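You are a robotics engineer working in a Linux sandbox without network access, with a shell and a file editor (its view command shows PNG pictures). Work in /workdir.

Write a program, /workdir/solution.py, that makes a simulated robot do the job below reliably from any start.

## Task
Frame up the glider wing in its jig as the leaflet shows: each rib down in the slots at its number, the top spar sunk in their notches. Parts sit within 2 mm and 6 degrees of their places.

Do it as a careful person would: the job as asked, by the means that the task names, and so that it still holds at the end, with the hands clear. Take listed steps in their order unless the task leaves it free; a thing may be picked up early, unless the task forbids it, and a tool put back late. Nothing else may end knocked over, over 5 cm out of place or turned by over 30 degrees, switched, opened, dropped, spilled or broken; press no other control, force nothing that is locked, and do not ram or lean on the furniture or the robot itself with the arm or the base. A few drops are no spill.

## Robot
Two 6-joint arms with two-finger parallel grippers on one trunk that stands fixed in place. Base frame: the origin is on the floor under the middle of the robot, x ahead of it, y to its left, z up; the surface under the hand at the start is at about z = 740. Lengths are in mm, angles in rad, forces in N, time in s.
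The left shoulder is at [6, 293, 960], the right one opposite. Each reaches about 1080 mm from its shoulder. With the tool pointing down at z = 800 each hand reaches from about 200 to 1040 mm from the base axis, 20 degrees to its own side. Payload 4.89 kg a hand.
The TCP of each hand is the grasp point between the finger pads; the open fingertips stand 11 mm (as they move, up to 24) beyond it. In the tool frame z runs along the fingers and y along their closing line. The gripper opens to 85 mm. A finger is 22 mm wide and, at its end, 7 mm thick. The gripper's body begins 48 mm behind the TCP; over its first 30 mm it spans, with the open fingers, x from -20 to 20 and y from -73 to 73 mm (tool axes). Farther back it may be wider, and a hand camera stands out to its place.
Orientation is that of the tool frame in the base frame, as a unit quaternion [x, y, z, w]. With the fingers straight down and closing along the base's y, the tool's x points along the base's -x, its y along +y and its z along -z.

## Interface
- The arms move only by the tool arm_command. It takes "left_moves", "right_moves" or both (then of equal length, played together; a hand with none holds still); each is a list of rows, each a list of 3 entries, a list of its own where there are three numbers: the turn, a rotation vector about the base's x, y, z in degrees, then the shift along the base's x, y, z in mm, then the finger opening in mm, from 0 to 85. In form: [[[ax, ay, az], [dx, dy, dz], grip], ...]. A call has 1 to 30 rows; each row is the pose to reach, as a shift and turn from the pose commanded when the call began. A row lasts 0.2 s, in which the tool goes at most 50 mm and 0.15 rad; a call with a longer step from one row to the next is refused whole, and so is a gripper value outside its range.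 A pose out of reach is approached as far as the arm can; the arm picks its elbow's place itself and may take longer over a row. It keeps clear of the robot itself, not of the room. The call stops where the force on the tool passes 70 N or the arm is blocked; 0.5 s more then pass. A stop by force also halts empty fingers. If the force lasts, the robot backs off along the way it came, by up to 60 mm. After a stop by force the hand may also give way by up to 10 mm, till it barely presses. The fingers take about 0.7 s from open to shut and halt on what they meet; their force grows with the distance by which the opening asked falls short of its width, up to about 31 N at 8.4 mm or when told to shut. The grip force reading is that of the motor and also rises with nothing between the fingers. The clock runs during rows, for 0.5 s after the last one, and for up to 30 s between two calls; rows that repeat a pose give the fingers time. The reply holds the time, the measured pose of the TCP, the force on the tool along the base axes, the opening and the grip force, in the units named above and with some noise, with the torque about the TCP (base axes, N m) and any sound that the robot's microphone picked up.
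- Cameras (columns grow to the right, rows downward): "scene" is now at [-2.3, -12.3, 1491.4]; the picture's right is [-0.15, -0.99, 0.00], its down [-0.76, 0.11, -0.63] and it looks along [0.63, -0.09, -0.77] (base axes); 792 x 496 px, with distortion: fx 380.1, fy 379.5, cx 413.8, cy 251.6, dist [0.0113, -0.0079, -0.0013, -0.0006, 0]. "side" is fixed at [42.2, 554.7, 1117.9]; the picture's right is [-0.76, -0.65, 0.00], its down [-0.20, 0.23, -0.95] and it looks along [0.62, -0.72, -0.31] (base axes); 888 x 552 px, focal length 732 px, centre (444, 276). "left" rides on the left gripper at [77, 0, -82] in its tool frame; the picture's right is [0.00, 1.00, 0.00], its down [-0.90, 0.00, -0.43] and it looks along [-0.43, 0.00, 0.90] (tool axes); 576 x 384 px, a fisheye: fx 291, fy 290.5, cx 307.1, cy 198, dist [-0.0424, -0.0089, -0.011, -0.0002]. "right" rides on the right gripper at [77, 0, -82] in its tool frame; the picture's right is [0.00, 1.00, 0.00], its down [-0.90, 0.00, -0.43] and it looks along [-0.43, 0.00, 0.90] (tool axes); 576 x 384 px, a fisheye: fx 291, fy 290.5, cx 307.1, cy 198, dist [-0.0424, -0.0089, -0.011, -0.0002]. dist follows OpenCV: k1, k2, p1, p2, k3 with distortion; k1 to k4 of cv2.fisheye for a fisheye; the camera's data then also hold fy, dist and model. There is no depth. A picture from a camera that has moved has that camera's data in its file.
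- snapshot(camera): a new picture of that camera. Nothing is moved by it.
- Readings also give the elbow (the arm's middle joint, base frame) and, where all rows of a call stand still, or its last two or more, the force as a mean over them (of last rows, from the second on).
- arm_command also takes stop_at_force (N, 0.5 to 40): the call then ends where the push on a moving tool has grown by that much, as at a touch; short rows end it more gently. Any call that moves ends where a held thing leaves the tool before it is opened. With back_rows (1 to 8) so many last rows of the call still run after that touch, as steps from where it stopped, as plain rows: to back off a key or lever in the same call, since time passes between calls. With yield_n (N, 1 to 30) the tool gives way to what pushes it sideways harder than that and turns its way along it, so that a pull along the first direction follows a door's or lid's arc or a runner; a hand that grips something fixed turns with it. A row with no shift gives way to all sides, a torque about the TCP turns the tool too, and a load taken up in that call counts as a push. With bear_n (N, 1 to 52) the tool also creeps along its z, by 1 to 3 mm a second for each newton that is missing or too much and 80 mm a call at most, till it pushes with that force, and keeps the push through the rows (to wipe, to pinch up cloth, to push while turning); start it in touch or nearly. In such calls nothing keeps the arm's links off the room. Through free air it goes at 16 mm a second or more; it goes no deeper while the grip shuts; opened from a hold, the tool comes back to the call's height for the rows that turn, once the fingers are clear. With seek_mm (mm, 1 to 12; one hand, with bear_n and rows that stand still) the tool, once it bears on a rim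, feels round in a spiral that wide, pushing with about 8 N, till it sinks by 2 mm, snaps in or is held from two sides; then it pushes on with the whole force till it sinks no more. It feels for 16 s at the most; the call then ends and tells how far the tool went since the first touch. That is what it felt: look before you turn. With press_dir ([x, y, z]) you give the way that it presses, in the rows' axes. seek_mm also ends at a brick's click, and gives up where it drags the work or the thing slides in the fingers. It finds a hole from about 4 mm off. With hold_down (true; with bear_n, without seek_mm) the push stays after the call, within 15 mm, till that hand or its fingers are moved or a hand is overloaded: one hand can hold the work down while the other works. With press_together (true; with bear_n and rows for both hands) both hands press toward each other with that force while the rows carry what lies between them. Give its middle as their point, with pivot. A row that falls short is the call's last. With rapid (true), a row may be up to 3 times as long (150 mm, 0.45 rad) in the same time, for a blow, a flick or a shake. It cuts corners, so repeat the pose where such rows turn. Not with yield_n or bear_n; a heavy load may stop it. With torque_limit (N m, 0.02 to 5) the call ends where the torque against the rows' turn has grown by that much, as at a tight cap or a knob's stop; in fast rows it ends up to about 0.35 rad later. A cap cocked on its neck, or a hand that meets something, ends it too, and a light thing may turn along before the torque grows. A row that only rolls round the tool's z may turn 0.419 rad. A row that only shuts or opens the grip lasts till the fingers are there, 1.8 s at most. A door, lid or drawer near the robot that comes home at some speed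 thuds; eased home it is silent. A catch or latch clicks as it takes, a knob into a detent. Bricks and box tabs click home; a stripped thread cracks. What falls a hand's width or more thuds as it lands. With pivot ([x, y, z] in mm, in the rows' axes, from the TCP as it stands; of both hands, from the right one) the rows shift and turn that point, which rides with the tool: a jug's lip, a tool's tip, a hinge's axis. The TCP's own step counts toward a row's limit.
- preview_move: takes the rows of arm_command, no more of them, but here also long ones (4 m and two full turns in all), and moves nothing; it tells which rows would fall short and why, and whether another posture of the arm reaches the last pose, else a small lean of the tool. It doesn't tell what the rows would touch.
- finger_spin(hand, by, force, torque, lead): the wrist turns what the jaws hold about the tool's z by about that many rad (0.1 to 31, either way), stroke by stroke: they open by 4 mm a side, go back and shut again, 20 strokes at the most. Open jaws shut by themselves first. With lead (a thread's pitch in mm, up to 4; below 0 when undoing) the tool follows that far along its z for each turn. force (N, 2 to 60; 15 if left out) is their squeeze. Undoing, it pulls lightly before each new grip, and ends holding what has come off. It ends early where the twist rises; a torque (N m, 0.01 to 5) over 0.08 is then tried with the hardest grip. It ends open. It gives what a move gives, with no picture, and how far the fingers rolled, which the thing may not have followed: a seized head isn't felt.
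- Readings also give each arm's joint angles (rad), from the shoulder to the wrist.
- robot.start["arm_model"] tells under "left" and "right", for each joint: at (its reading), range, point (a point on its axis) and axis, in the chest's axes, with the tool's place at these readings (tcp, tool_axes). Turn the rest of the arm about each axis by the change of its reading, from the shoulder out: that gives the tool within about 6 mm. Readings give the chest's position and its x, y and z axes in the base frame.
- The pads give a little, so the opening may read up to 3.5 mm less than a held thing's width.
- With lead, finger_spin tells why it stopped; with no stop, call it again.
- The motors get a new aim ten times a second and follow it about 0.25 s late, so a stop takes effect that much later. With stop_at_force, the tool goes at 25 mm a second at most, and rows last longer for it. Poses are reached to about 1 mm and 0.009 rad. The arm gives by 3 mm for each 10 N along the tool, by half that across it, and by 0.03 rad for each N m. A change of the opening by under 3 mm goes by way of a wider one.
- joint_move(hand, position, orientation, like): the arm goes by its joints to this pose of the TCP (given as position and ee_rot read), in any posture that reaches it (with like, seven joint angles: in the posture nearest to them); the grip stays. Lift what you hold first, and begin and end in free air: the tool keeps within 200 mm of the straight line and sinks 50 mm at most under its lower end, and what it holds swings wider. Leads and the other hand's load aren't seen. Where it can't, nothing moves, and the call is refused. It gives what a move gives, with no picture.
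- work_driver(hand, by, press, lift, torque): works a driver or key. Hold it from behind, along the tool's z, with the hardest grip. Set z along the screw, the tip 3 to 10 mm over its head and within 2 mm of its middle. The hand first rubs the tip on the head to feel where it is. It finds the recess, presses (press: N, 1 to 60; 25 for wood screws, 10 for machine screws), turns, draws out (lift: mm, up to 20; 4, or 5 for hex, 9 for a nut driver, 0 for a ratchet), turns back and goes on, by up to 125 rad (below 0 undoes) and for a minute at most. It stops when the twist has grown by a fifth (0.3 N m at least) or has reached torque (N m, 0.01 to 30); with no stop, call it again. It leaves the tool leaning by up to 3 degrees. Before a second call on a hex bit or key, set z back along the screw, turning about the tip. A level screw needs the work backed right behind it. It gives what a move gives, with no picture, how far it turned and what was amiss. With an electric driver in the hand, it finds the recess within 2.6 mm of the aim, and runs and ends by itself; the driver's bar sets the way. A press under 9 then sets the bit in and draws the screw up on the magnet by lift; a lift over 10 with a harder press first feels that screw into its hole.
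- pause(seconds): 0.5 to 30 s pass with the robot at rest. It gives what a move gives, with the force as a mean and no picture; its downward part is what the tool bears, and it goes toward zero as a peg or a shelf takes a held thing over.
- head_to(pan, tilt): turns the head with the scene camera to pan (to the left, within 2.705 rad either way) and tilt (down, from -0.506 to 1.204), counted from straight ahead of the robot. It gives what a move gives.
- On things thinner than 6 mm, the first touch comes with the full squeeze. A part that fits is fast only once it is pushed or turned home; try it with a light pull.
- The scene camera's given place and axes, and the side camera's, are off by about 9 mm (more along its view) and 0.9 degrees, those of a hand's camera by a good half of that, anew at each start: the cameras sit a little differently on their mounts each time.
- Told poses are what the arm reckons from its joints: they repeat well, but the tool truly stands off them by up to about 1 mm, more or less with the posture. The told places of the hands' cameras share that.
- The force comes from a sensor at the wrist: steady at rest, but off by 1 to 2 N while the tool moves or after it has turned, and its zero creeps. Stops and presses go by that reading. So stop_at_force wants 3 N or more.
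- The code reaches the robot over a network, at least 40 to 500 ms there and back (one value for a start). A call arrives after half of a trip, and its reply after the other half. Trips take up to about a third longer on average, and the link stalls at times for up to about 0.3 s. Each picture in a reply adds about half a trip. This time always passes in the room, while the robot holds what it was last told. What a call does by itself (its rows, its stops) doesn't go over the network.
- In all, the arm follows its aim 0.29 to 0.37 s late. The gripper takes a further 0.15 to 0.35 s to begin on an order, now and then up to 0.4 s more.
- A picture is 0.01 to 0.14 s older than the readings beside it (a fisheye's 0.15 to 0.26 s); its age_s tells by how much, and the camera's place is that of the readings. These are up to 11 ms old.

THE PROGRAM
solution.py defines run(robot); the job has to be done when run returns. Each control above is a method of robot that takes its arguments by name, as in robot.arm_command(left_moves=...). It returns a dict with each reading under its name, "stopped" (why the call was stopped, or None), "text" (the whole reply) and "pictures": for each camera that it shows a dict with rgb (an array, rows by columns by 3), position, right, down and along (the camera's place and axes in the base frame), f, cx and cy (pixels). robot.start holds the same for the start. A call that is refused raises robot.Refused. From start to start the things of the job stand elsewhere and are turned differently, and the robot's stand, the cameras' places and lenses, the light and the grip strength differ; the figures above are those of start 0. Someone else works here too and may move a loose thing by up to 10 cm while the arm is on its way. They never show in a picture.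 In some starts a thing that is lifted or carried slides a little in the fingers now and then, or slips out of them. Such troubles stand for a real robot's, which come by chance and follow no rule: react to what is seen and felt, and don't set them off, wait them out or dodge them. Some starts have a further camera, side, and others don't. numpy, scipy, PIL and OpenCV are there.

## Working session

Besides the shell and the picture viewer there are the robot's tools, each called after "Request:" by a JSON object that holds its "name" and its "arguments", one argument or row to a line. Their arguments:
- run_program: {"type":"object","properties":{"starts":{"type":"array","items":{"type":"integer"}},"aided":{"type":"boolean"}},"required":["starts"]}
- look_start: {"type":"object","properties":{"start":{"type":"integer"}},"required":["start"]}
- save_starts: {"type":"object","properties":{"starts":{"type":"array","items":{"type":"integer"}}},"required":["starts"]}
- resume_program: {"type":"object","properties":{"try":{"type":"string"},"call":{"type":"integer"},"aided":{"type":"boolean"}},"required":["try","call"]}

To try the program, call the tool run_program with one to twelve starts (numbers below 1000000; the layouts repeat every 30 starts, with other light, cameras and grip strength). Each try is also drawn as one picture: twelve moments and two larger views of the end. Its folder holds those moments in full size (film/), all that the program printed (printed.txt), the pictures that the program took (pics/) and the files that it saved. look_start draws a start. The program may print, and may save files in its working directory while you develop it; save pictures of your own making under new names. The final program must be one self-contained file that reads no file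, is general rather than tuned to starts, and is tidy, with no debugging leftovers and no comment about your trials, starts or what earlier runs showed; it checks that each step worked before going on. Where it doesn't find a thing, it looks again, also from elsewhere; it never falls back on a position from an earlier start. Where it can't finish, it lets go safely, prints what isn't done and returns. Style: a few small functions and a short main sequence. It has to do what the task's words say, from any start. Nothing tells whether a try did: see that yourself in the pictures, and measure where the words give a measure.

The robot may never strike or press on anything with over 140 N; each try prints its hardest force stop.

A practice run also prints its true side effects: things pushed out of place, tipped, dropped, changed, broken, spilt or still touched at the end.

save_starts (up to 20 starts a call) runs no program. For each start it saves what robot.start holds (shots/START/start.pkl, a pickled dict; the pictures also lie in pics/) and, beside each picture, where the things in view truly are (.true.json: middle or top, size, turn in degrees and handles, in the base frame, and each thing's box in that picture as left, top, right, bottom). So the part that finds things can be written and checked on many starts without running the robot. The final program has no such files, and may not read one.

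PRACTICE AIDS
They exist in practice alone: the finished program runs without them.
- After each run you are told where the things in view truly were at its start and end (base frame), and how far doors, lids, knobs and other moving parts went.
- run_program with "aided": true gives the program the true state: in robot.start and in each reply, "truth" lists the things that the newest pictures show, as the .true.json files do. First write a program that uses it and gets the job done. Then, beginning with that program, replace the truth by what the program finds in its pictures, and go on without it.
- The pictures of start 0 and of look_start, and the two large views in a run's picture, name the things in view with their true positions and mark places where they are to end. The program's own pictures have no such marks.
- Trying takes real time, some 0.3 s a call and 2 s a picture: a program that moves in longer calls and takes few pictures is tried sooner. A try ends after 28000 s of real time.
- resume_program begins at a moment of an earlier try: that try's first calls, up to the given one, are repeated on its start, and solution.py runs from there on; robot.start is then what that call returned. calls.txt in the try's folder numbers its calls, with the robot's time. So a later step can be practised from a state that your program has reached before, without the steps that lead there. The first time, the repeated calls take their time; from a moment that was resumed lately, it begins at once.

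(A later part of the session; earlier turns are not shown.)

View /workdir/pics/m0.png

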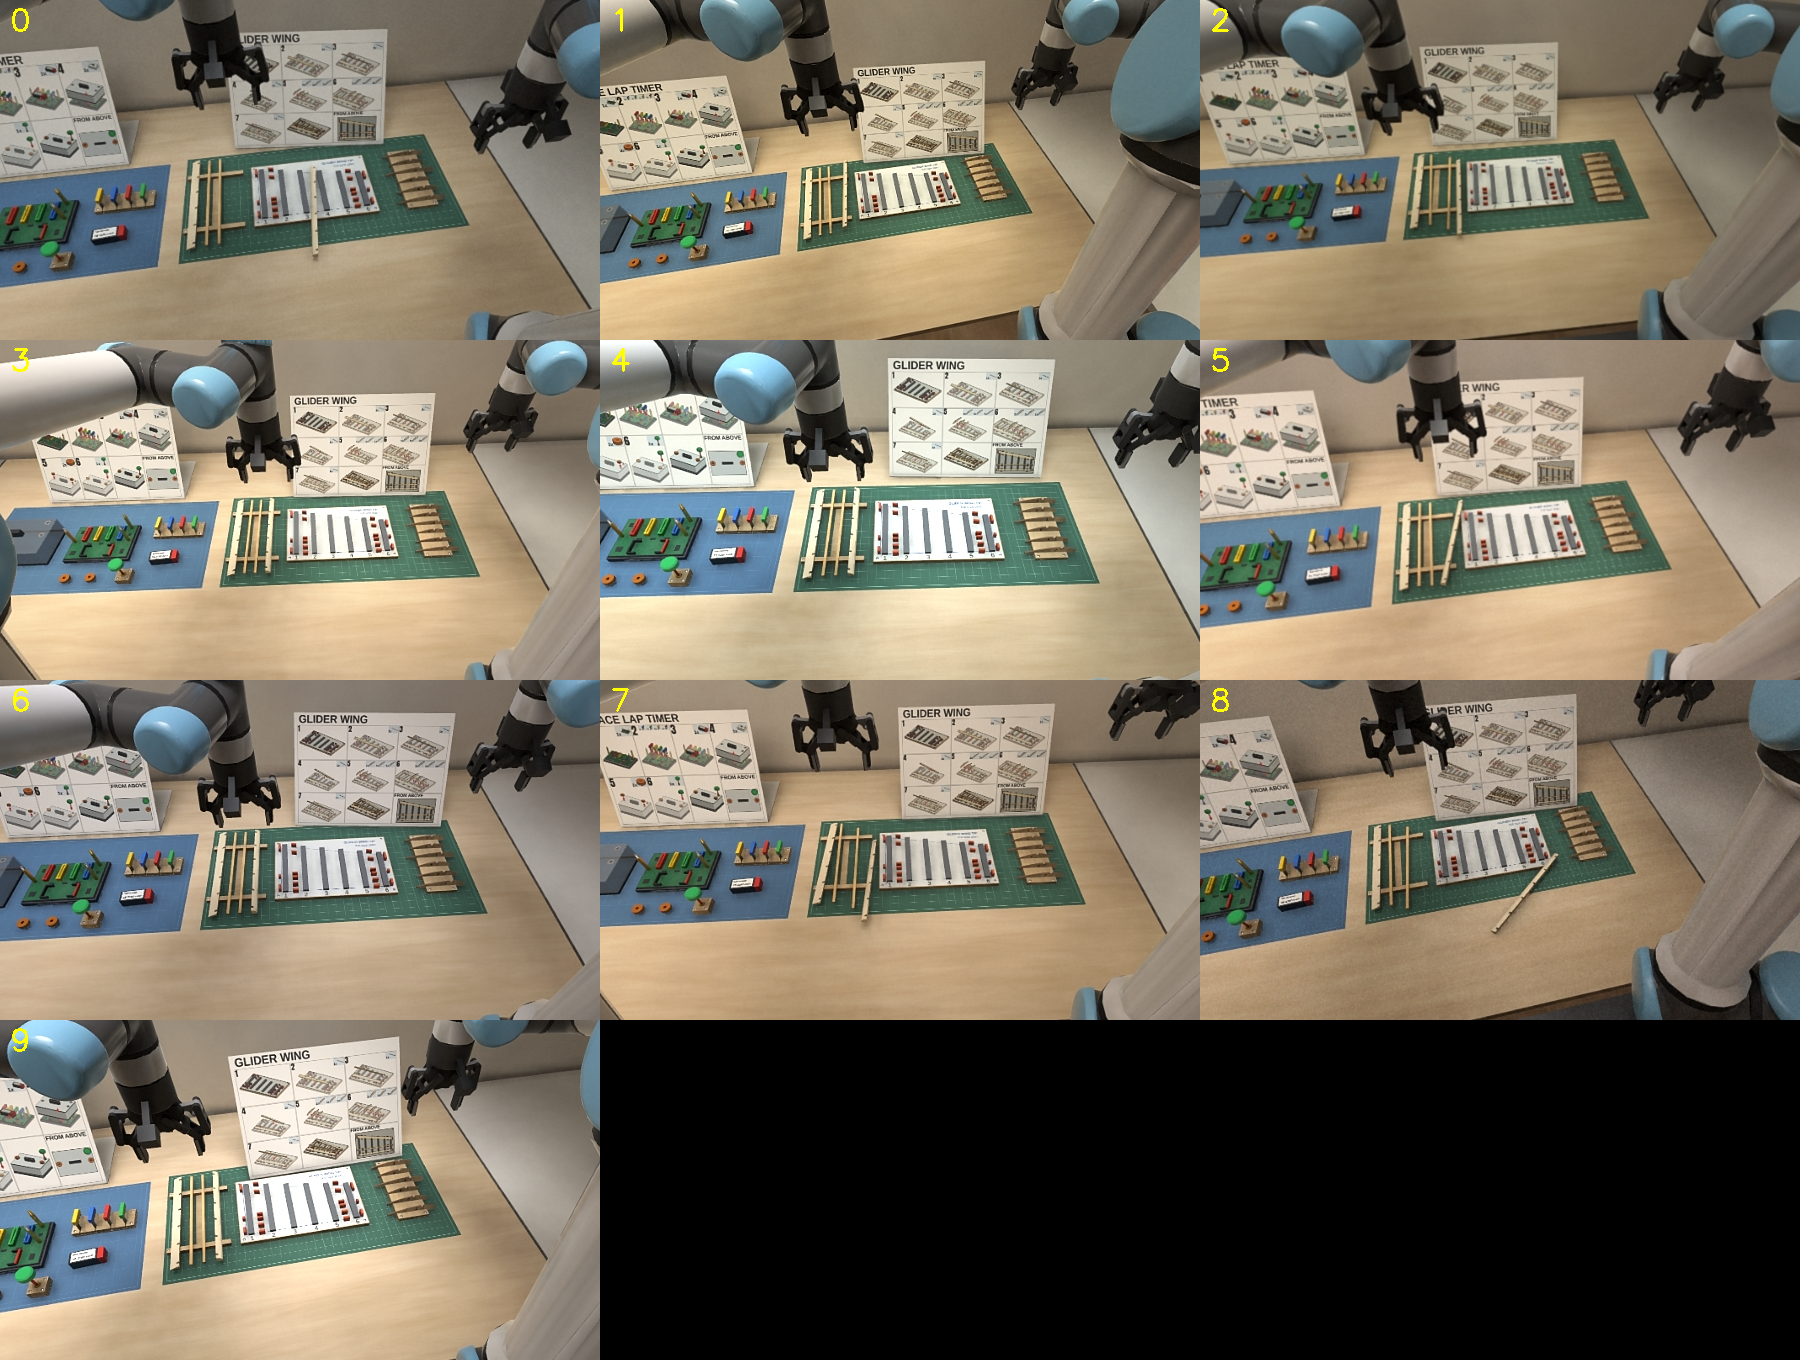

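```bash
cd /workdir; python3 - <<'E'
import cv2,numpy as np,json
L=[12,13,14,17,21,22,26,27,29]
im=[]
for s in L:
    T=json.load(open(f'shots/{s}/pics/000_scene.true.json'))['things']
    b=np.array([t['box'] for t in T if 'rib' in t['name'] or 'trail' in t['name']])
    cx=int((b[:,0].min()+b[:,2].max())/2); cy=int((b[:,1].min()+b[:,3].max())/2)
    a=cv2.imread(f'shots/{s}/pics/000_scene.png')[cy-100:cy+100,cx-150:cx+150]
    im.append(cv2.putText(cv2.resize(a,None,fx=2,fy=2,interpolation=cv2.INTER_CUBIC),str(s),(10,30),0,1,(0,255,255),2))
cv2.imwrite('pics/m1.png',np.vstack([np.hstack(im[i*3:i*3+3]) for i in range(3)]))
E
```

```text
(no output)
```

View /workdir/pics/m1.png

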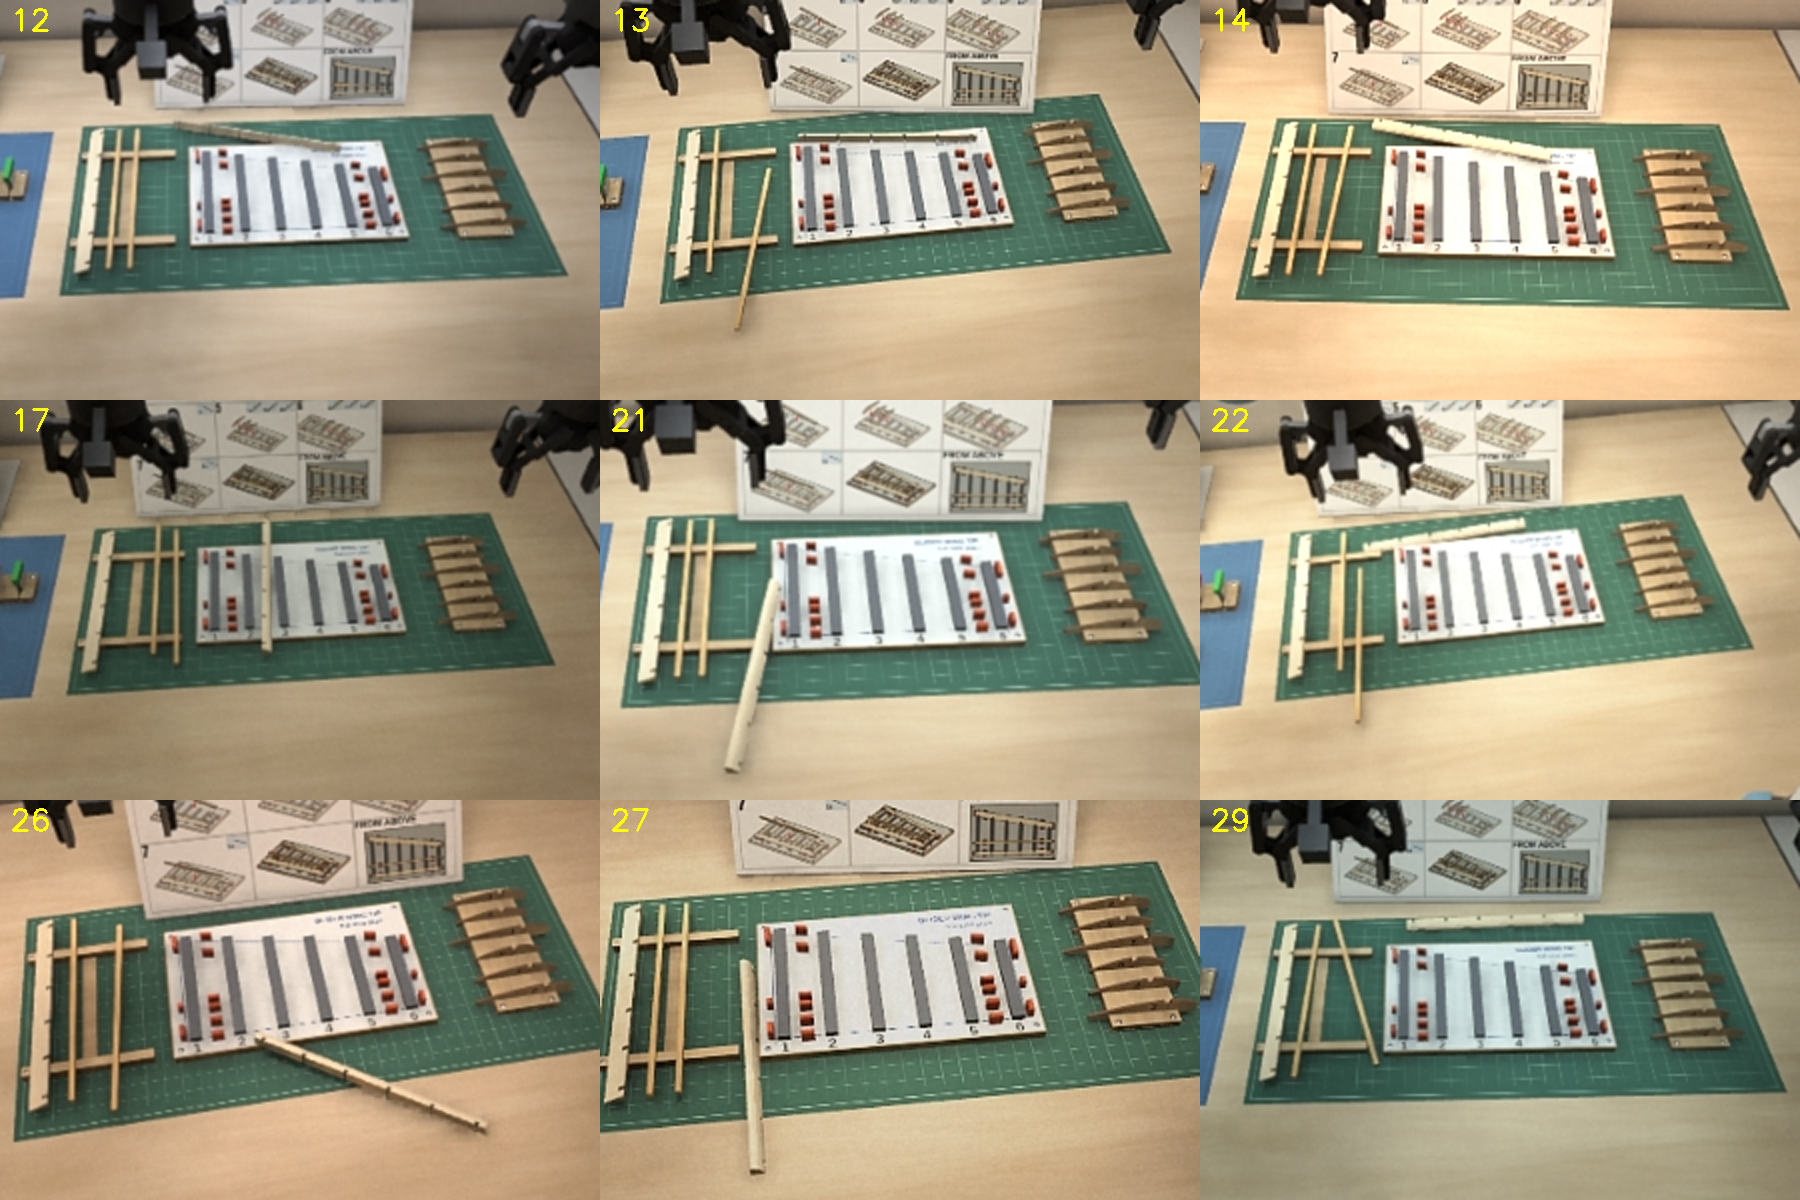

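Request:
{"name": "look_start", "arguments": {
  "start": 4
}}

```text
t: 0.0
left_position: [548.4, 115.7, 1002.1]
left_ee_rot: [0.0, 1.0, 0.0, 0.001]
left_force: [0.0, 0.0, 0.0]
left_moment: [0.0, 0.0, 0.0]
left_gripper_width: 85.2
left_gripper_force: 0.1
left_joint angles: [0.323, 0.215, 0.0, 1.698, 1.913, 1.571, 0.323]
left_elbow: [143.0, 385.0, 1375.0]
right_position: [509.2, -427.3, 1054.5]
right_ee_rot: [0.0, 1.0, 0.0, 0.0]
right_force: [0.0, 0.0, 0.0]
right_moment: [0.0, 0.0, 0.0]
right_gripper_width: 85.2
right_gripper_force: 0.0
right_joint angles: [-0.319, -0.127, 0.0, 1.916, 1.789, 1.571, -0.319]
right_elbow: [11.0, -396.0, 1381.7]
chest position: [0.2, -0.0, 960.0]
chest axes: [[1.0, 0.0004, 0.0], [-0.0004, 1.0, 0.0], [0.0, 0.0, 1.0]]
head pan, tilt: [-0.044, 0.88]
pictures: runs/003_start4/pics/000_scene.png, runs/003_start4/pics/000_right.png, runs/003_start4/pics/000_left.png, runs/003_start4/pics/000_side.png
```

```bash
cd /workdir; grep leaflet summ.txt | awk '{$1=$1};1' | head -30; cat > base.py <<'E'
import numpy as np, cv2, pickle
from scipy.spatial.transform import Rotation as Rot
DOWN=np.diag([-1.,1,-1])
def rz(d): return Rot.from_euler('z',d,degrees=True).as_matrix()
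def ry(d): return Rot.from_euler('y',d,degrees=True).as_matrix()
def rx(d): return Rot.from_euler('x',d,degrees=True).as_matrix()
class Arm:
    def __init__(s,robot,side):
        s.r=robot; s.side=side; s.last=robot.start; s.sync(); s.grip=min(85,s.last[side+'_gripper_width'])
    def meas(s):
        return np.array(s.last[s.side+'_position'],float),Rot.from_quat(s.last[s.side+'_ee_rot']).as_matrix()
    def sync(s): s.p,s.R=s.meas()
    def go(s,p=None,R=None,grip=None,step=45,turn=0.14,hold=0,**kw):
        p=s.p if p is None else np.array(p,float); R=s.R if R is None else R
        if grip is not None: s.grip=grip
        d=p-s.p; w=Rot.from_matrix(R@s.R.T).as_rotvec()
        n=int(max(1,np.ceil(np.linalg.norm(d)/step),np.ceil(np.linalg.norm(w)/turn)))
        k=0
        while k<n:
            m=min(n-k,30-hold)
            rows=[[list(np.degrees(w)*(i+1)/n),list(d*(i+1)/n),float(s.grip)] for i in range(m)]
            k+=m
            if k==n: rows+=[rows[-1]]*hold
            s.last=s.r.arm_command(**{s.side+'_moves':rows},**kw)
            if s.last['stopped']:
                print('STOP',s.last['stopped']); s.sync(); return s.last
        s.p,s.R=p,R
        return s.last
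    def cam_at(s,target,dist,R):
        c=np.array(target)-dist*(R@np.array([-0.429,0,0.903]))
        return c-R@np.array([77,0,-82.])
    def snap(s):
        r=s.r.snapshot(camera=s.side); return r['pictures'][s.side]
    def show(s,tag=''):
        l=s.last;h=s.side
        print(tag,'t',l['t'],'cmd',np.round(s.p,1),'meas',l[h+'_position'],'rot',np.round(np.degrees(Rot.from_matrix(s.meas()[1]@s.R.T).as_rotvec()),2),'F',l[h+'_force'],'M',l[h+'_moment'],'w',l[h+'_gripper_width'],l[h+'_gripper_force'])
E
cat base.py > solution.py; cat >> solution.py <<'E'
def run(robot):
    L=Arm(robot,'left'); Rr=Arm(robot,'right')
    r=L.go([500,100,1000]); print(r['text']); print(r.keys(), r['pictures'].keys())
    # leaflet
    R=ry(-35)@DOWN
    for (y,z,d) in [(-170,873,300),(-30,950,170),(-170,950,170),(-310,950,170),(-310,865,170),(-170,865,170),(-30,865,170),(-30,790,170),(-170,790,170),(-310,790,170)]:
        x=790+(z-740)*0.5
        L.go(L.cam_at([x,y,z],d,R),R,hold=2); L.show(); L.snap()
    print(robot.snapshot(camera='scene')['text'])
    L.go([600,-100,900],DOWN,hold=2); L.snap()
E
```

```text
wing leaflet [901.0, -238.0, 873.0] [420.0, 193.0, 265.0] -94.0 0 [740.0, 1005.0] {}
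wing leaflet [873.0, -169.0, 873.0] [420.0, 193.0, 265.0] -92.0 0 [740.0, 1005.0] {}
wing leaflet [883.0, -142.0, 873.0] [420.0, 193.0, 265.0] -92.0 0 [740.0, 1005.0] {}
wing leaflet [872.0, -214.0, 873.0] [420.0, 193.0, 265.0] -95.0 0 [740.0, 1005.0] {}
wing leaflet [878.0, -214.0, 873.0] [420.0, 193.0, 265.0] -90.0 0 [740.0, 1005.0] {}
wing leaflet [844.0, -173.0, 873.0] [420.0, 193.0, 265.0] -94.0 0 [740.0, 1005.0] {}
wing leaflet [833.0, -185.0, 873.0] [420.0, 193.0, 265.0] -89.0 0 [740.0, 1005.0] {}
wing leaflet [910.0, -48.0, 873.0] [420.0, 193.0, 265.0] -88.0 0 [740.0, 1005.0] {}
wing leaflet [894.0, -54.0, 873.0] [420.0, 193.0, 265.0] -90.0 0 [740.0, 1005.0] {}
wing leaflet [844.0, -207.0, 873.0] [420.0, 193.0, 265.0] -84.0 0 [740.0, 1005.0] {}
wing leaflet [882.0, -138.0, 873.0] [420.0, 193.0, 265.0] -93.0 0 [740.0, 1005.0] {}
wing leaflet [877.0, -144.0, 873.0] [420.0, 193.0, 265.0] -88.0 0 [740.0, 1005.0] {}
wing leaflet [899.0, -27.0, 873.0] [420.0, 193.0, 265.0] -95.0 0 [740.0, 1005.0] {}
wing leaflet [879.0, -187.0, 873.0] [420.0, 193.0, 265.0] -83.0 0 [740.0, 1005.0] {}
wing leaflet [851.0, -128.0, 873.0] [420.0, 193.0, 265.0] -91.0 0 [740.0, 1005.0] {}
wing leaflet [897.0, -131.0, 873.0] [420.0, 193.0, 265.0] -95.0 0 [740.0, 1005.0] {}
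wing leaflet [917.0, -66.0, 873.0] [420.0, 193.0, 265.0] -91.0 0 [740.0, 1005.0] {}
```

Request:
{"name": "run_program", "arguments": {
  "starts": [3],
  "aided": true
}}

```text
start 3: the program ran to its end; ended at 24 s after 24 calls; force stops 0; side effects: none; picture: runs/004_start3/film.png
truly, at the start (base frame, mm): leading edge strip middle [626.0, 109.0, 759.0], turned 0.0 degrees; spruce spar middle [626.0, 143.0, 755.0], turned 0.0 degrees; spruce spar middle [626.0, 171.0, 755.0], turned 0.0 degrees; trailing edge strip middle [626.0, 206.0, 756.0], turned 10.0 degrees; wing rib middle [642.0, -352.0, 755.0], turned 0.0 degrees; wing rib middle [546.0, -352.0, 755.0], turned 0.0 degrees; wing rib middle [706.0, -352.0, 755.0], turned 0.0 degrees; wing rib middle [578.0, -352.0, 755.0], turned 0.0 degrees; wing rib middle [674.0, -352.0, 755.0], turned 0.0 degrees; wing rib middle [610.0, -352.0, 755.0], turned 0.0 degrees; green receiver card middle [656.0, 324.0, 766.0], turned -90.0 degrees; wing leaflet middle [873.0, -169.0, 873.0], turned -92.0 degrees; red receiver card middle [656.0, 358.0, 766.0], turned -90.0 degrees; blue receiver card middle [656.0, 392.0, 766.0], turned -90.0 degrees; timer battery middle [556.0, 395.0, 752.0], turned -86.0 degrees; yellow receiver card middle [656.0, 426.0, 766.0], turned -90.0 degrees
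truly, at the end (base frame, mm): leading edge strip middle [626.0, 109.0, 759.0], turned 0.0 degrees; spruce spar middle [626.0, 143.0, 755.0], turned 0.0 degrees; spruce spar middle [626.0, 171.0, 755.0], turned 0.0 degrees; trailing edge strip middle [626.0, 206.0, 756.0], turned 10.0 degrees; wing rib middle [642.0, -352.0, 755.0], turned 0.0 degrees; wing rib middle [546.0, -352.0, 755.0], turned 0.0 degrees; wing rib middle [706.0, -352.0, 755.0], turned 0.0 degrees; wing rib middle [578.0, -352.0, 755.0], turned 0.0 degrees; wing rib middle [674.0, -352.0, 755.0], turned 0.0 degrees; wing rib middle [610.0, -352.0, 755.0], turned 0.0 degrees; green receiver card middle [656.0, 324.0, 766.0], turned -90.0 degrees; wing leaflet middle [873.0, -169.0, 873.0], turned -92.0 degrees; red receiver card middle [656.0, 358.0, 766.0], turned -90.0 degrees; blue receiver card middle [656.0, 392.0, 766.0], turned -90.0 degrees; timer battery middle [556.0, 395.0, 752.0], turned -86.0 degrees; yellow receiver card middle [656.0, 426.0, 766.0], turned -90.0 degrees
ment: [0.04, -0.01, 0.0]
left_gripper_width: 85.1
left_gripper_force: 0.1
left_joint angles: [0.38, 0.143, 0.0, 1.791, 1.934, 1.571, 0.38]
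left_elbow: [114.1, 390.9, 1380.9]
right_position: [662.6, -444.4, 1001.9]
right_ee_rot: [0.0, 1.0, 0.0, 0.0]
right_force: [-0.1, -0.9, 0.1]
right_moment: [0.13, 0.01, -0.01]
right_gripper_width: 85.1
right_gripper_force: 0.1
right_joint angles: [-0.265, 0.278, 0.0, 1.618, 1.894, 1.571, -0.264]
right_elbow: [174.2, -444.1, 1368.9]
left joints allow a turn about the tool's z of: [3.316, -2.618]
chest position: [-0.0, 0.1, 960.0]
chest axes: [[1.0, 0.0, 0.0], [0.0, 1.0, 0.0], [0.0, 0.0, 1.0]]
head pan, tilt: [-0.044, 0.878]
dict_keys(['stopped', 'text', 't', 'left_position', 'left_ee_rot', 'left_force', 'left_moment', 'left_gripper_width', 'left_gripper_force', 'left_joint angles', 'left_elbow', 'right_position', 'right_ee_rot', 'right_force', 'right_moment', 'right_gripper_width', 'right_gripper_force', 'right_joint angles', 'right_elbow', "left joints allow a turn about the tool's z of", 'chest position', 'chest axes', 'head pan, tilt', 'truth', 'pictures']) dict_keys([])
 t 3.9 cmd [ 705.8 -170.   998.1] meas [705.7, -170.2, 998.1] rot [ 0.25 -0.02 -0.04] F [0.6, -0.8, 0.2] M [0.1, 0.07, 0.11] w 85.1 0.0
 t 6.2 cmd [ 857.3  -30.  1010.9] meas [857.7, -29.9, 1011.0] rot [ 0.25 -0.02 -0.04] F [0.6, -0.5, 0.2] M [0.08, 0.08, 0.09] w 85.1 0.1
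 t 8.2 cmd [ 857.3 -170.  1010.9] meas [857.3, -170.0, 1010.3] rot [ 0.25 -0.02 -0.04] F [0.2, -0.5, 0.8] M [0.09, 0.06, 0.08] w 85.1 0.0
 t 9.3 cmd [ 857.3 -310.  1010.9] meas [855.7, -180.3, 1009.8] rot [-0.33 -0.02 -0.1 ] F [0.0, -0.1, 0.8] M [0.03, 0.05, 0.06] w 85.1 0.0
 t 11.3 cmd [ 814.8 -310.   925.9] meas [813.2, -180.1, 925.5] rot [-0.25 -0.02  0.04] F [-0.2, -0.6, 0.4] M [0.09, -0.02, 0.1] w 85.1 0.0
 t 13.4 cmd [ 814.8 -170.   925.9] meas [813.1, -40.4, 925.4] rot [ 0.03 -0.28 -0.11] F [0.5, -0.8, 0.4] M [0.12, 0.08, 0.12] w 85.1 0.0
 t 15.4 cmd [814.8 -30.  925.9] meas [813.4, 99.2, 925.0] rot [ 0.03 -0.28 -0.11] F [0.3, -0.9, -0.1] M [0.13, -0.01, 0.11] w 85.1 0.1
 t 17.1 cmd [777.3 -30.  850.9] meas [775.8, 99.4, 850.3] rot [ 0.03 -0.28 -0.11] F [0.0, -0.9, 0.5] M [0.12, 0.03, 0.12] w 85.1 0.0
 t 19.2 cmd [ 777.3 -170.   850.9] meas [775.5, -40.6, 850.2] rot [ 0.14 -0.28 -0.07] F [0.4, -0.4, 0.2] M [0.09, 0.05, 0.08] w 85.1 0.0
 t 21.3 cmd [ 777.3 -310.   850.9] meas [775.5, -180.7, 850.1] rot [ 0.14 -0.28 -0.07] F [0.5, -0.5, 0.5] M [0.08, 0.06, 0.09] w 85.1 0.0
taken
```

```bash
cd /workdir; ls runs/004_start3 runs/004_start3/pics | head -70; cat runs/004_start3/calls.txt | cut -c1-250 | head -14; cat > mont.py <<'E'
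import sys,cv2,numpy as np
# mont.py out cols scale rot files...
out,cols,sc,rot=sys.argv[1],int(sys.argv[2]),float(sys.argv[3]),int(sys.argv[4])
ims=[]
for f in sys.argv[5:]:
    crop=None
    if '@' in f: f,c=f.split('@'); crop=list(map(int,c.split(',')))
    a=cv2.imread(f)
    if crop: a=a[crop[1]:crop[3],crop[0]:crop[2]]
    if rot: a=a[::-1,::-1]
    a=cv2.resize(a,None,fx=sc,fy=sc,interpolation=cv2.INTER_CUBIC if sc>1 else cv2.INTER_AREA)
    cv2.putText(a,f.split('/')[-1][:-4],(3,14),0,0.5,(0,255,255),1)
    ims.append(a)
H=max(a.shape[0] for a in ims);W=max(a.shape[1] for a in ims)
ims=[cv2.copyMakeBorder(a,0,H-a.shape[0],0,W-a.shape[1],0) for a in ims]
while len(ims)%cols: ims.append(ims[0]*0)
cv2.imwrite(out,np.vstack([np.hstack(ims[i:i+cols]) for i in range(0,len(ims),cols)]))
E
python3 mont.py pics/a.png 3 1 1 $(ls runs/004_start3/pics/*left.png | tail -11)
```

```text
runs/004_start3:
calls.txt
film
film.png
pics
printed.txt
solution.py

runs/004_start3/pics:
000_left.json
000_left.png
000_right.json
000_right.png
000_scene.json
000_scene.png
000_side.json
000_side.png
003_left.json
003_left.png
006_left.json
006_left.png
008_left.json
008_left.png
010_left.json
010_left.png
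013_left.json
013_left.png
015_left.json
015_left.png
017_left.json
017_left.png
020_left.json
020_left.png
022_left.json
022_left.png
024_left.json
024_left.png
025_scene.json
025_scene.png
027_left.json
027_left.png
1 1.1 s arm_command
2 3.9 s arm_command
3 4.0 s snapshot
4 6.2 s arm_command
5 6.2 s snapshot
6 8.2 s arm_command
7 8.3 s snapshot
8 9.3 s arm_command
9 9.4 s snapshot
10 11.3 s arm_command
11 11.4 s snapshot
12 13.4 s arm_command
13 13.5 s snapshot
14 15.4 s arm_command
```

View /workdir/pics/a.png

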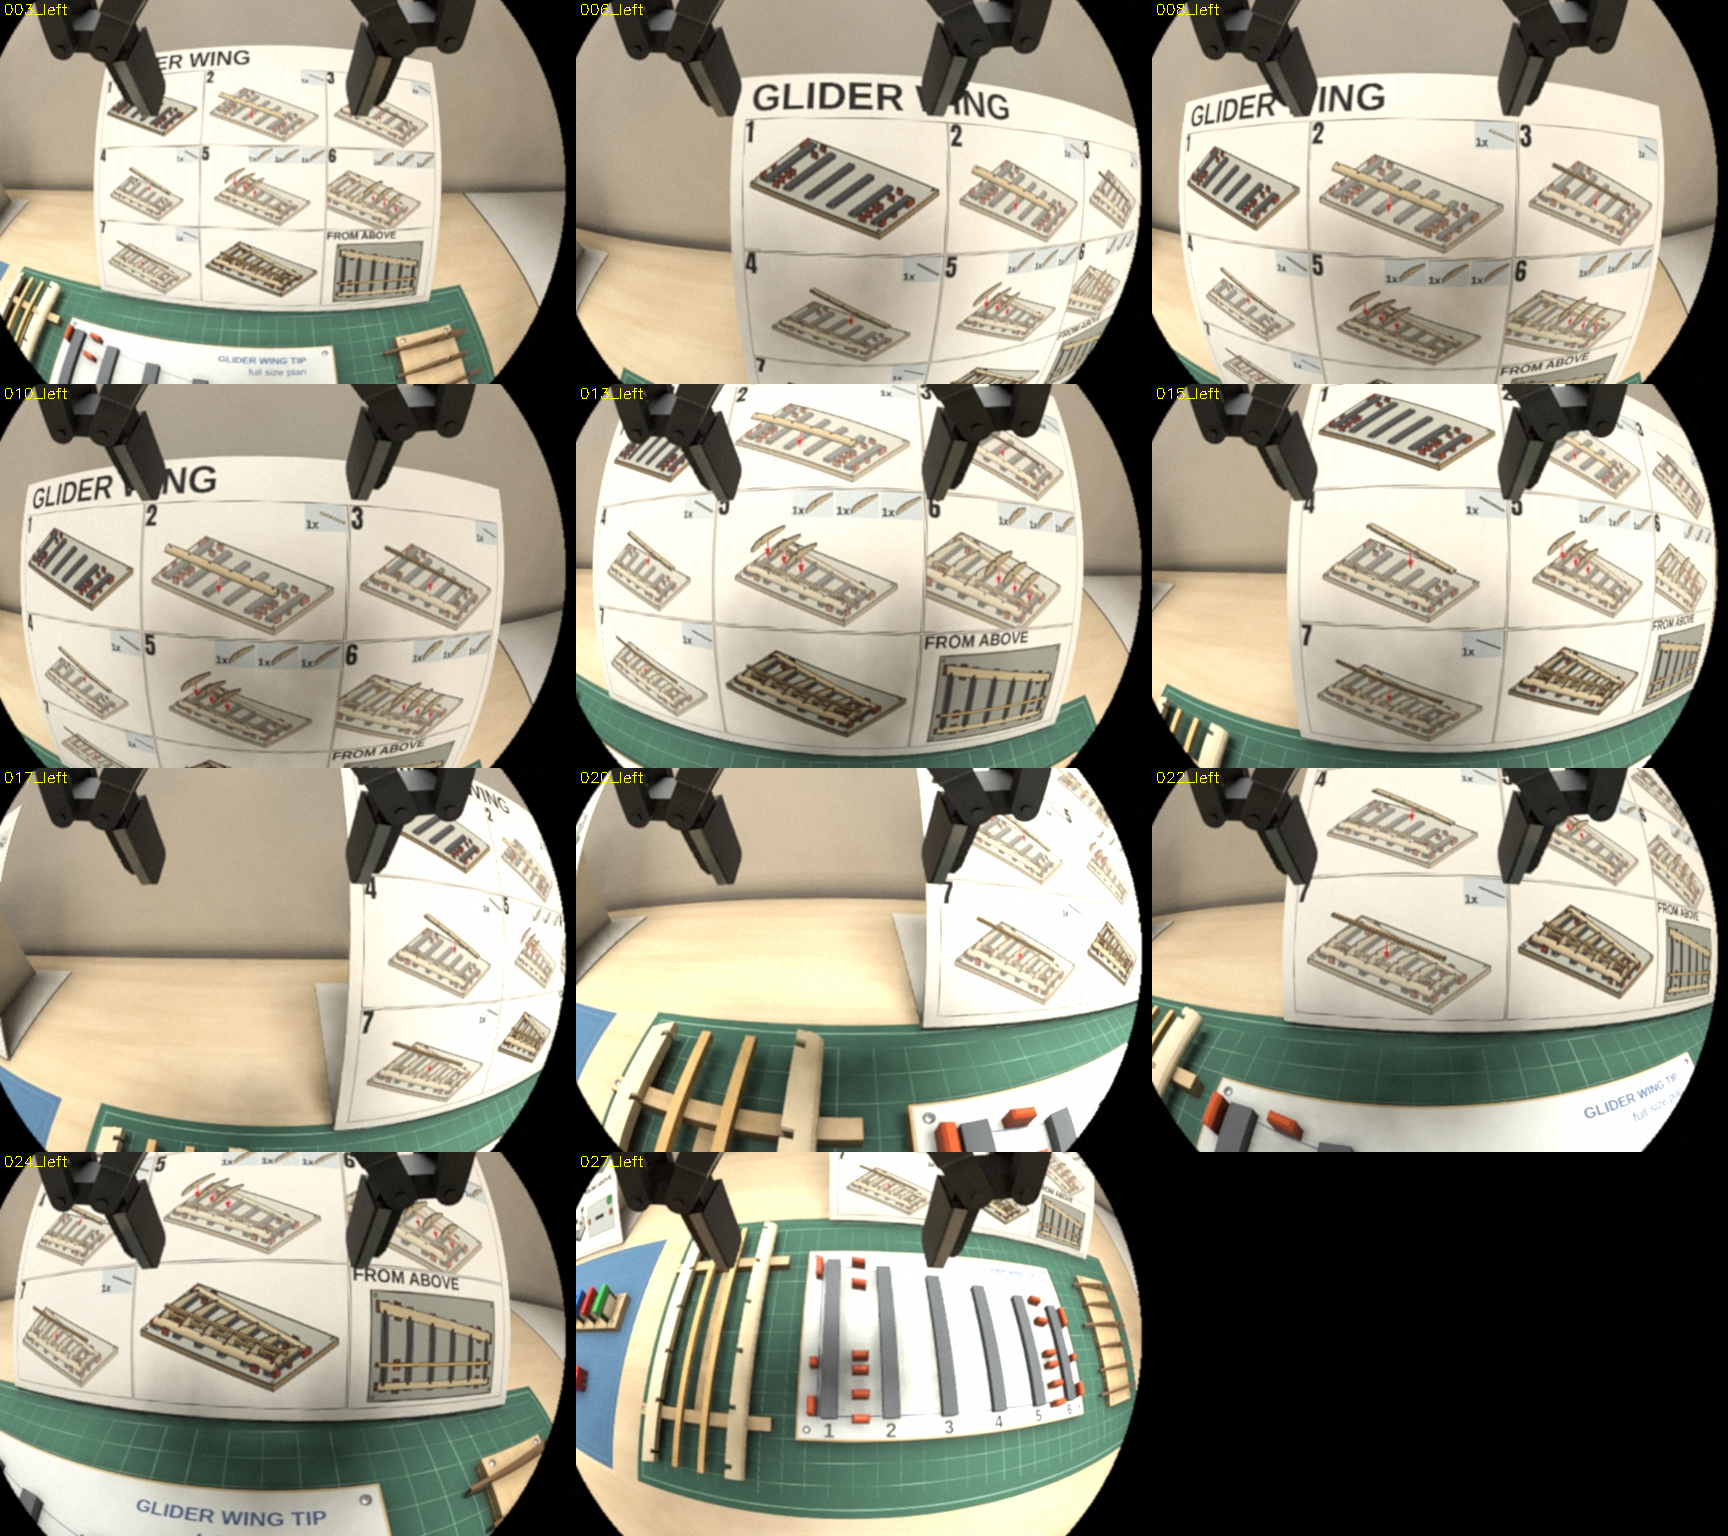

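```bash
cd /workdir; P=runs/004_start3/pics; python3 mont.py pics/a.png 2 3.5 1 $P/024_left.png@60,110,290,280 $P/024_left.png@220,110,450,280 $P/008_left.png@200,110,430,280 $P/013_left.png@220,110,450,280
cat base.py > solution.py; cat >> solution.py <<'E'
def run(robot):
    L=Arm(robot,'left'); Rr=Arm(robot,'right')
    out=[]
    def view(A,t,d,R,tag):
        A.go(A.cam_at(t,d,R),R,hold=2); A.show(tag); p=A.snap(); p['tcp'],p['R']=A.meas(); p['tag']=tag;p['side']=A.side; out.append(p)
        if np.linalg.norm(A.meas()[0]-A.p)>3: A.sync()
    Rr.go([550,-520,1000])
    V=ry(25)@DOWN
    view(L,[626,-90,750],300,V,'jig')
    for y in (0,-90,-180):
        for x in (580,670):
            view(L,[x,y,752],165,V,'jig')
    for y in (-180,-90,0):
        view(L,[600,y,752],160,DOWN,'jigd')
    for y in (0,-180):
        view(L,[620,y,752],160,rz(-90)@DOWN,'jigs')
    view(L,[626,155,755],300,V,'strips')
    for x in (520,626,730):
        for y in (115,200):
            view(L,[x,y,755],165,V,'strips')
    for x in (730,626,520):
        view(L,[x,130,755],160,rz(-90)@ry(-15)@DOWN,'stripsL')
    for y in (109,206):
        view(L,[500,y,758],150,ry(-35)@DOWN,'end')
    for x in (520,626,730):
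        view(L,[x,180,755],160,rz(90)@ry(-15)@DOWN,'stripsR')
    L.go([500,300,1000],DOWN)
    for x in (560,626,690):
        view(Rr,[x,-352,755],165,V,'ribs')
    for x in (690,626,560):
        view(Rr,[x,-352,755],160,ry(-20)@DOWN,'ribs')
    view(Rr,[546,-352,757],140,ry(-40)@DOWN,'ribs')
    pickle.dump(out,open('views.pkl','wb'))
E
```

```text
(no output)
```

View /workdir/pics/a.png

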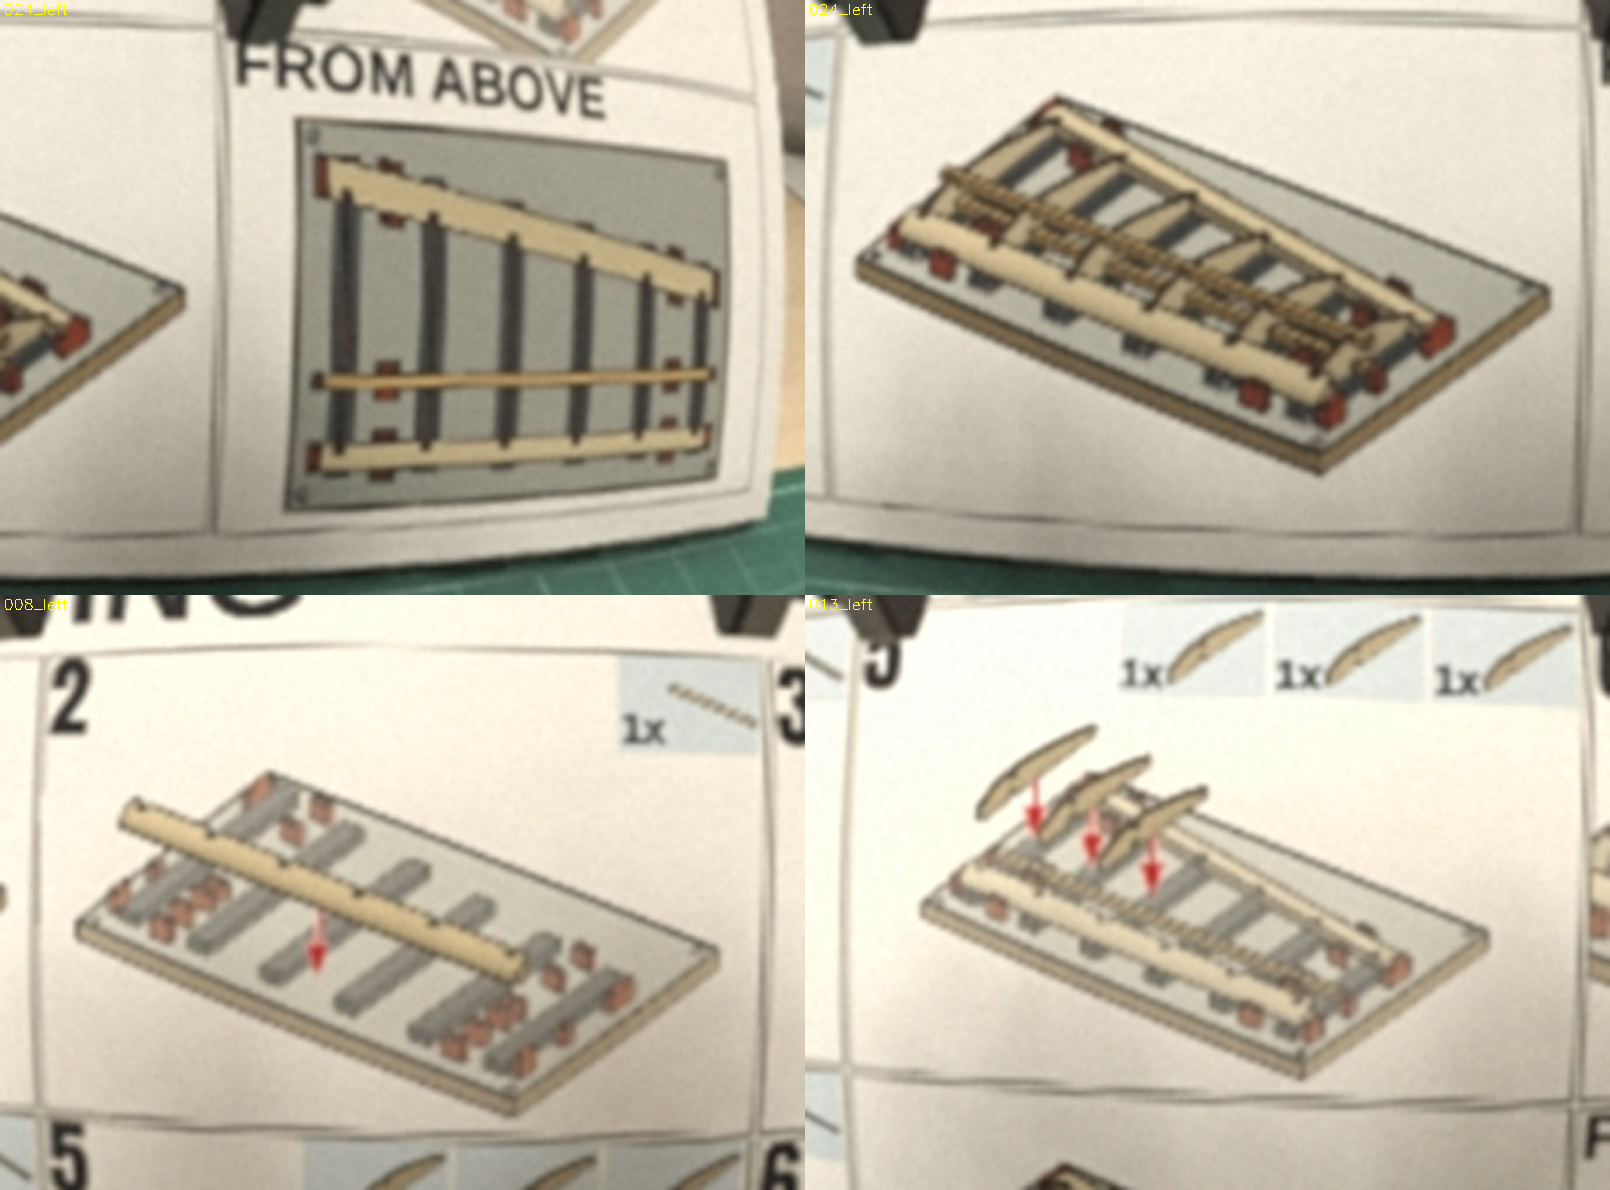

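Request:
{"name": "run_program", "arguments": {
  "starts": [4]
}}

```text
start 4: the program ran to its end; ended at 76 s after 70 calls; force stops 0; side effects: none; picture: runs/005_start4/film.png
truly, at the start (base frame, mm): leading edge strip middle [626.0, 109.0, 759.0], turned 0.0 degrees; spruce spar middle [626.0, 143.0, 755.0], turned 0.0 degrees; spruce spar middle [626.0, 171.0, 755.0], turned 0.0 degrees; trailing edge strip middle [626.0, 206.0, 756.0], turned 10.0 degrees; wing rib middle [642.0, -352.0, 755.0], turned 0.0 degrees; wing rib middle [546.0, -352.0, 755.0], turned 0.0 degrees; wing rib middle [706.0, -352.0, 755.0], turned 0.0 degrees; wing rib middle [578.0, -352.0, 755.0], turned 0.0 degrees; wing rib middle [674.0, -352.0, 755.0], turned 0.0 degrees; wing rib middle [610.0, -352.0, 755.0], turned 0.0 degrees; green receiver card middle [656.0, 324.0, 766.0], turned -90.0 degrees; red receiver card middle [656.0, 358.0, 766.0], turned -90.0 degrees; blue receiver card middle [656.0, 392.0, 766.0], turned -90.0 degrees; timer battery middle [556.0, 395.0, 752.0], turned -86.0 degrees; yellow receiver card middle [656.0, 426.0, 766.0], turned -90.0 degrees; timer antenna middle [501.0, 485.0, 776.0], turned 90.0 degrees
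truly, at the end (base frame, mm): leading edge strip middle [626.0, 109.0, 759.0], turned 0.0 degrees; spruce spar middle [626.0, 143.0, 755.0], turned 0.0 degrees; spruce spar middle [626.0, 171.0, 755.0], turned 0.0 degrees; trailing edge strip middle [626.0, 206.0, 756.0], turned 10.0 degrees; wing rib middle [642.0, -352.0, 755.0], turned 0.0 degrees; wing rib middle [546.0, -352.0, 755.0], turned 0.0 degrees; wing rib middle [706.0, -352.0, 755.0], turned 0.0 degrees; wing rib middle [578.0, -352.0, 755.0], turned 0.0 degrees; wing rib middle [674.0, -352.0, 755.0], turned 0.0 degrees; wing rib middle [610.0, -352.0, 755.0], turned 0.0 degrees; timer battery middle [556.0, 395.0, 752.0], turned -86.0 degrees; timer antenna middle [501.0, 485.0, 776.0], turned 90.0 degrees; green receiver card middle [656.0, 324.0, 766.0], turned -90.0 degrees; red receiver card middle [656.0, 358.0, 766.0], turned -90.0 degrees; blue receiver card middle [656.0, 392.0, 766.0], turned -90.0 degrees; yellow receiver card middle [656.0, 426.0, 766.0], turned -90.0 degrees
2, 199.9, 813.2] rot [-0.09 -0.04  0.14] F [0.3, 0.1, -0.1] M [-0.01, 0.01, 0.01] w 85.2 0.1
strips t 37.5 cmd [763.9 115.  813.1] meas [763.7, 114.7, 813.4] rot [-0.09 -0.04  0.14] F [-0.1, 0.3, 0.3] M [-0.04, -0.04, 0.03] w 85.2 0.1
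strips t 39.1 cmd [763.9 200.  813.1] meas [763.7, 200.4, 813.1] rot [-0.09 -0.04  0.14] F [0.2, -0.1, 0.1] M [0.01, -0.01, 0.0] w 85.2 0.1
stripsL t 43.0 cmd [730.  138.1 817.5] meas [730.3, 137.7, 817.6] rot [ 0.13 -0.04  0.33] F [-1.2, 3.9, -4.1] M [-0.58, -0.2, 0.1] w 85.2 0.1
stripsL t 44.8 cmd [626.  138.1 817.5] meas [626.0, 138.1, 817.9] rot [ 0.13 -0.04  0.33] F [-0.9, 3.6, -4.1] M [-0.54, -0.16, 0.07] w 85.2 0.1
stripsL t 46.6 cmd [520.  138.1 817.5] meas [520.6, 138.5, 818.0] rot [ 0.13 -0.2   0.35] F [-0.5, 3.8, -4.4] M [-0.57, -0.12, 0.07] w 85.2 0.0
end t 50.2 cmd [479.7 109.  809. ] meas [480.0, 108.8, 809.3] rot [ 0.11 -0.28  0.03] F [-0.4, -0.3, 0.7] M [0.06, 0.04, 0.03] w 85.2 0.1
end t 52.1 cmd [479.7 206.  809. ] meas [480.1, 206.3, 809.1] rot [ 0.11 -0.28  0.03] F [-0.5, -0.3, 0.5] M [0.06, 0.0, 0.03] w 85.2 0.0
stripsR t 55.7 cmd [520.  171.9 817.5] meas [519.8, 172.4, 818.2] rot [0.11 0.16 0.02] F [0.7, -4.3, 4.9] M [0.3, 0.15, -0.02] w 85.2 0.1
stripsR t 57.6 cmd [626.  171.9 817.5] meas [626.3, 172.3, 818.1] rot [ 0.03  0.1  -0.15] F [0.8, -3.9, 4.7] M [0.25, 0.14, -0.01] w 85.2 0.0
stripsR t 59.4 cmd [730.  171.9 817.5] meas [730.1, 171.8, 817.7] rot [ 0.03  0.1  -0.15] F [0.6, -4.1, 5.0] M [0.26, 0.12, 0.0] w 85.2 0.1
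ribs t 64.9 cmd [ 593.9 -352.   813.1] meas [594.2, -352.5, 813.0] rot [ 0.14 -0.04  0.09] F [0.9, 0.8, 0.4] M [-0.1, 0.07, 0.05] w 85.2 0.1
ribs t 66.5 cmd [ 659.9 -352.   813.1] meas [660.0, -352.2, 812.6] rot [ 0.14 -0.04  0.09] F [0.3, 0.7, 0.2] M [-0.09, 0.03, 0.05] w 85.2 0.0
ribs t 68.1 cmd [ 723.9 -352.   813.1] meas [723.5, -352.6, 813.1] rot [ 0.14 -0.04  0.09] F [0.6, 0.7, 0.3] M [-0.09, 0.04, 0.06] w 85.2 0.0
ribs t 70.6 cmd [ 676.5 -352.   816.6] meas [676.2, -352.4, 816.5] rot [-0.13 -0.04  0.09] F [-0.3, -0.1, -0.1] M [0.01, -0.03, 0.04] w 85.2 0.0
ribs t 72.2 cmd [ 612.5 -352.   816.6] meas [612.1, -352.0, 816.4] rot [-0.13 -0.04  0.09] F [-0.1, -0.2, 0.1] M [0.03, -0.01, 0.05] w 85.2 0.1
ribs t 73.8 cmd [ 546.5 -352.   816.6] meas [546.3, -352.2, 815.9] rot [-0.13 -0.04  0.09] F [0.2, -1.1, 0.1] M [0.14, 0.02, 0.09] w 85.2 0.0
ribs t 75.7 cmd [ 530.4 -352.   801.9] meas [530.6, -352.2, 801.7] rot [-0.08  0.12  0.22] F [-0.3, -1.4, 0.0] M [0.16, -0.03, 0.17] w 85.2 0.0
```

```bash
cd /workdir; P=runs/005_start4/pics; ls runs/005_start4; F=($(ls $P/*left.png | tail -n +2)); echo ${#F[@]}; python3 mont.py pics/a.png 3 1.1 1 ${F[@]:0:12};  python3 mont.py pics/b.png 3 1.1 1 ${F[@]:12:15}; python3 mont.py pics/c.png 2 1.5 1 $(ls $P/*right.png | tail -n 6)
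```

```text
calls.txt
film
film.png
pics
printed.txt
solution.py
views.pkl
27
```

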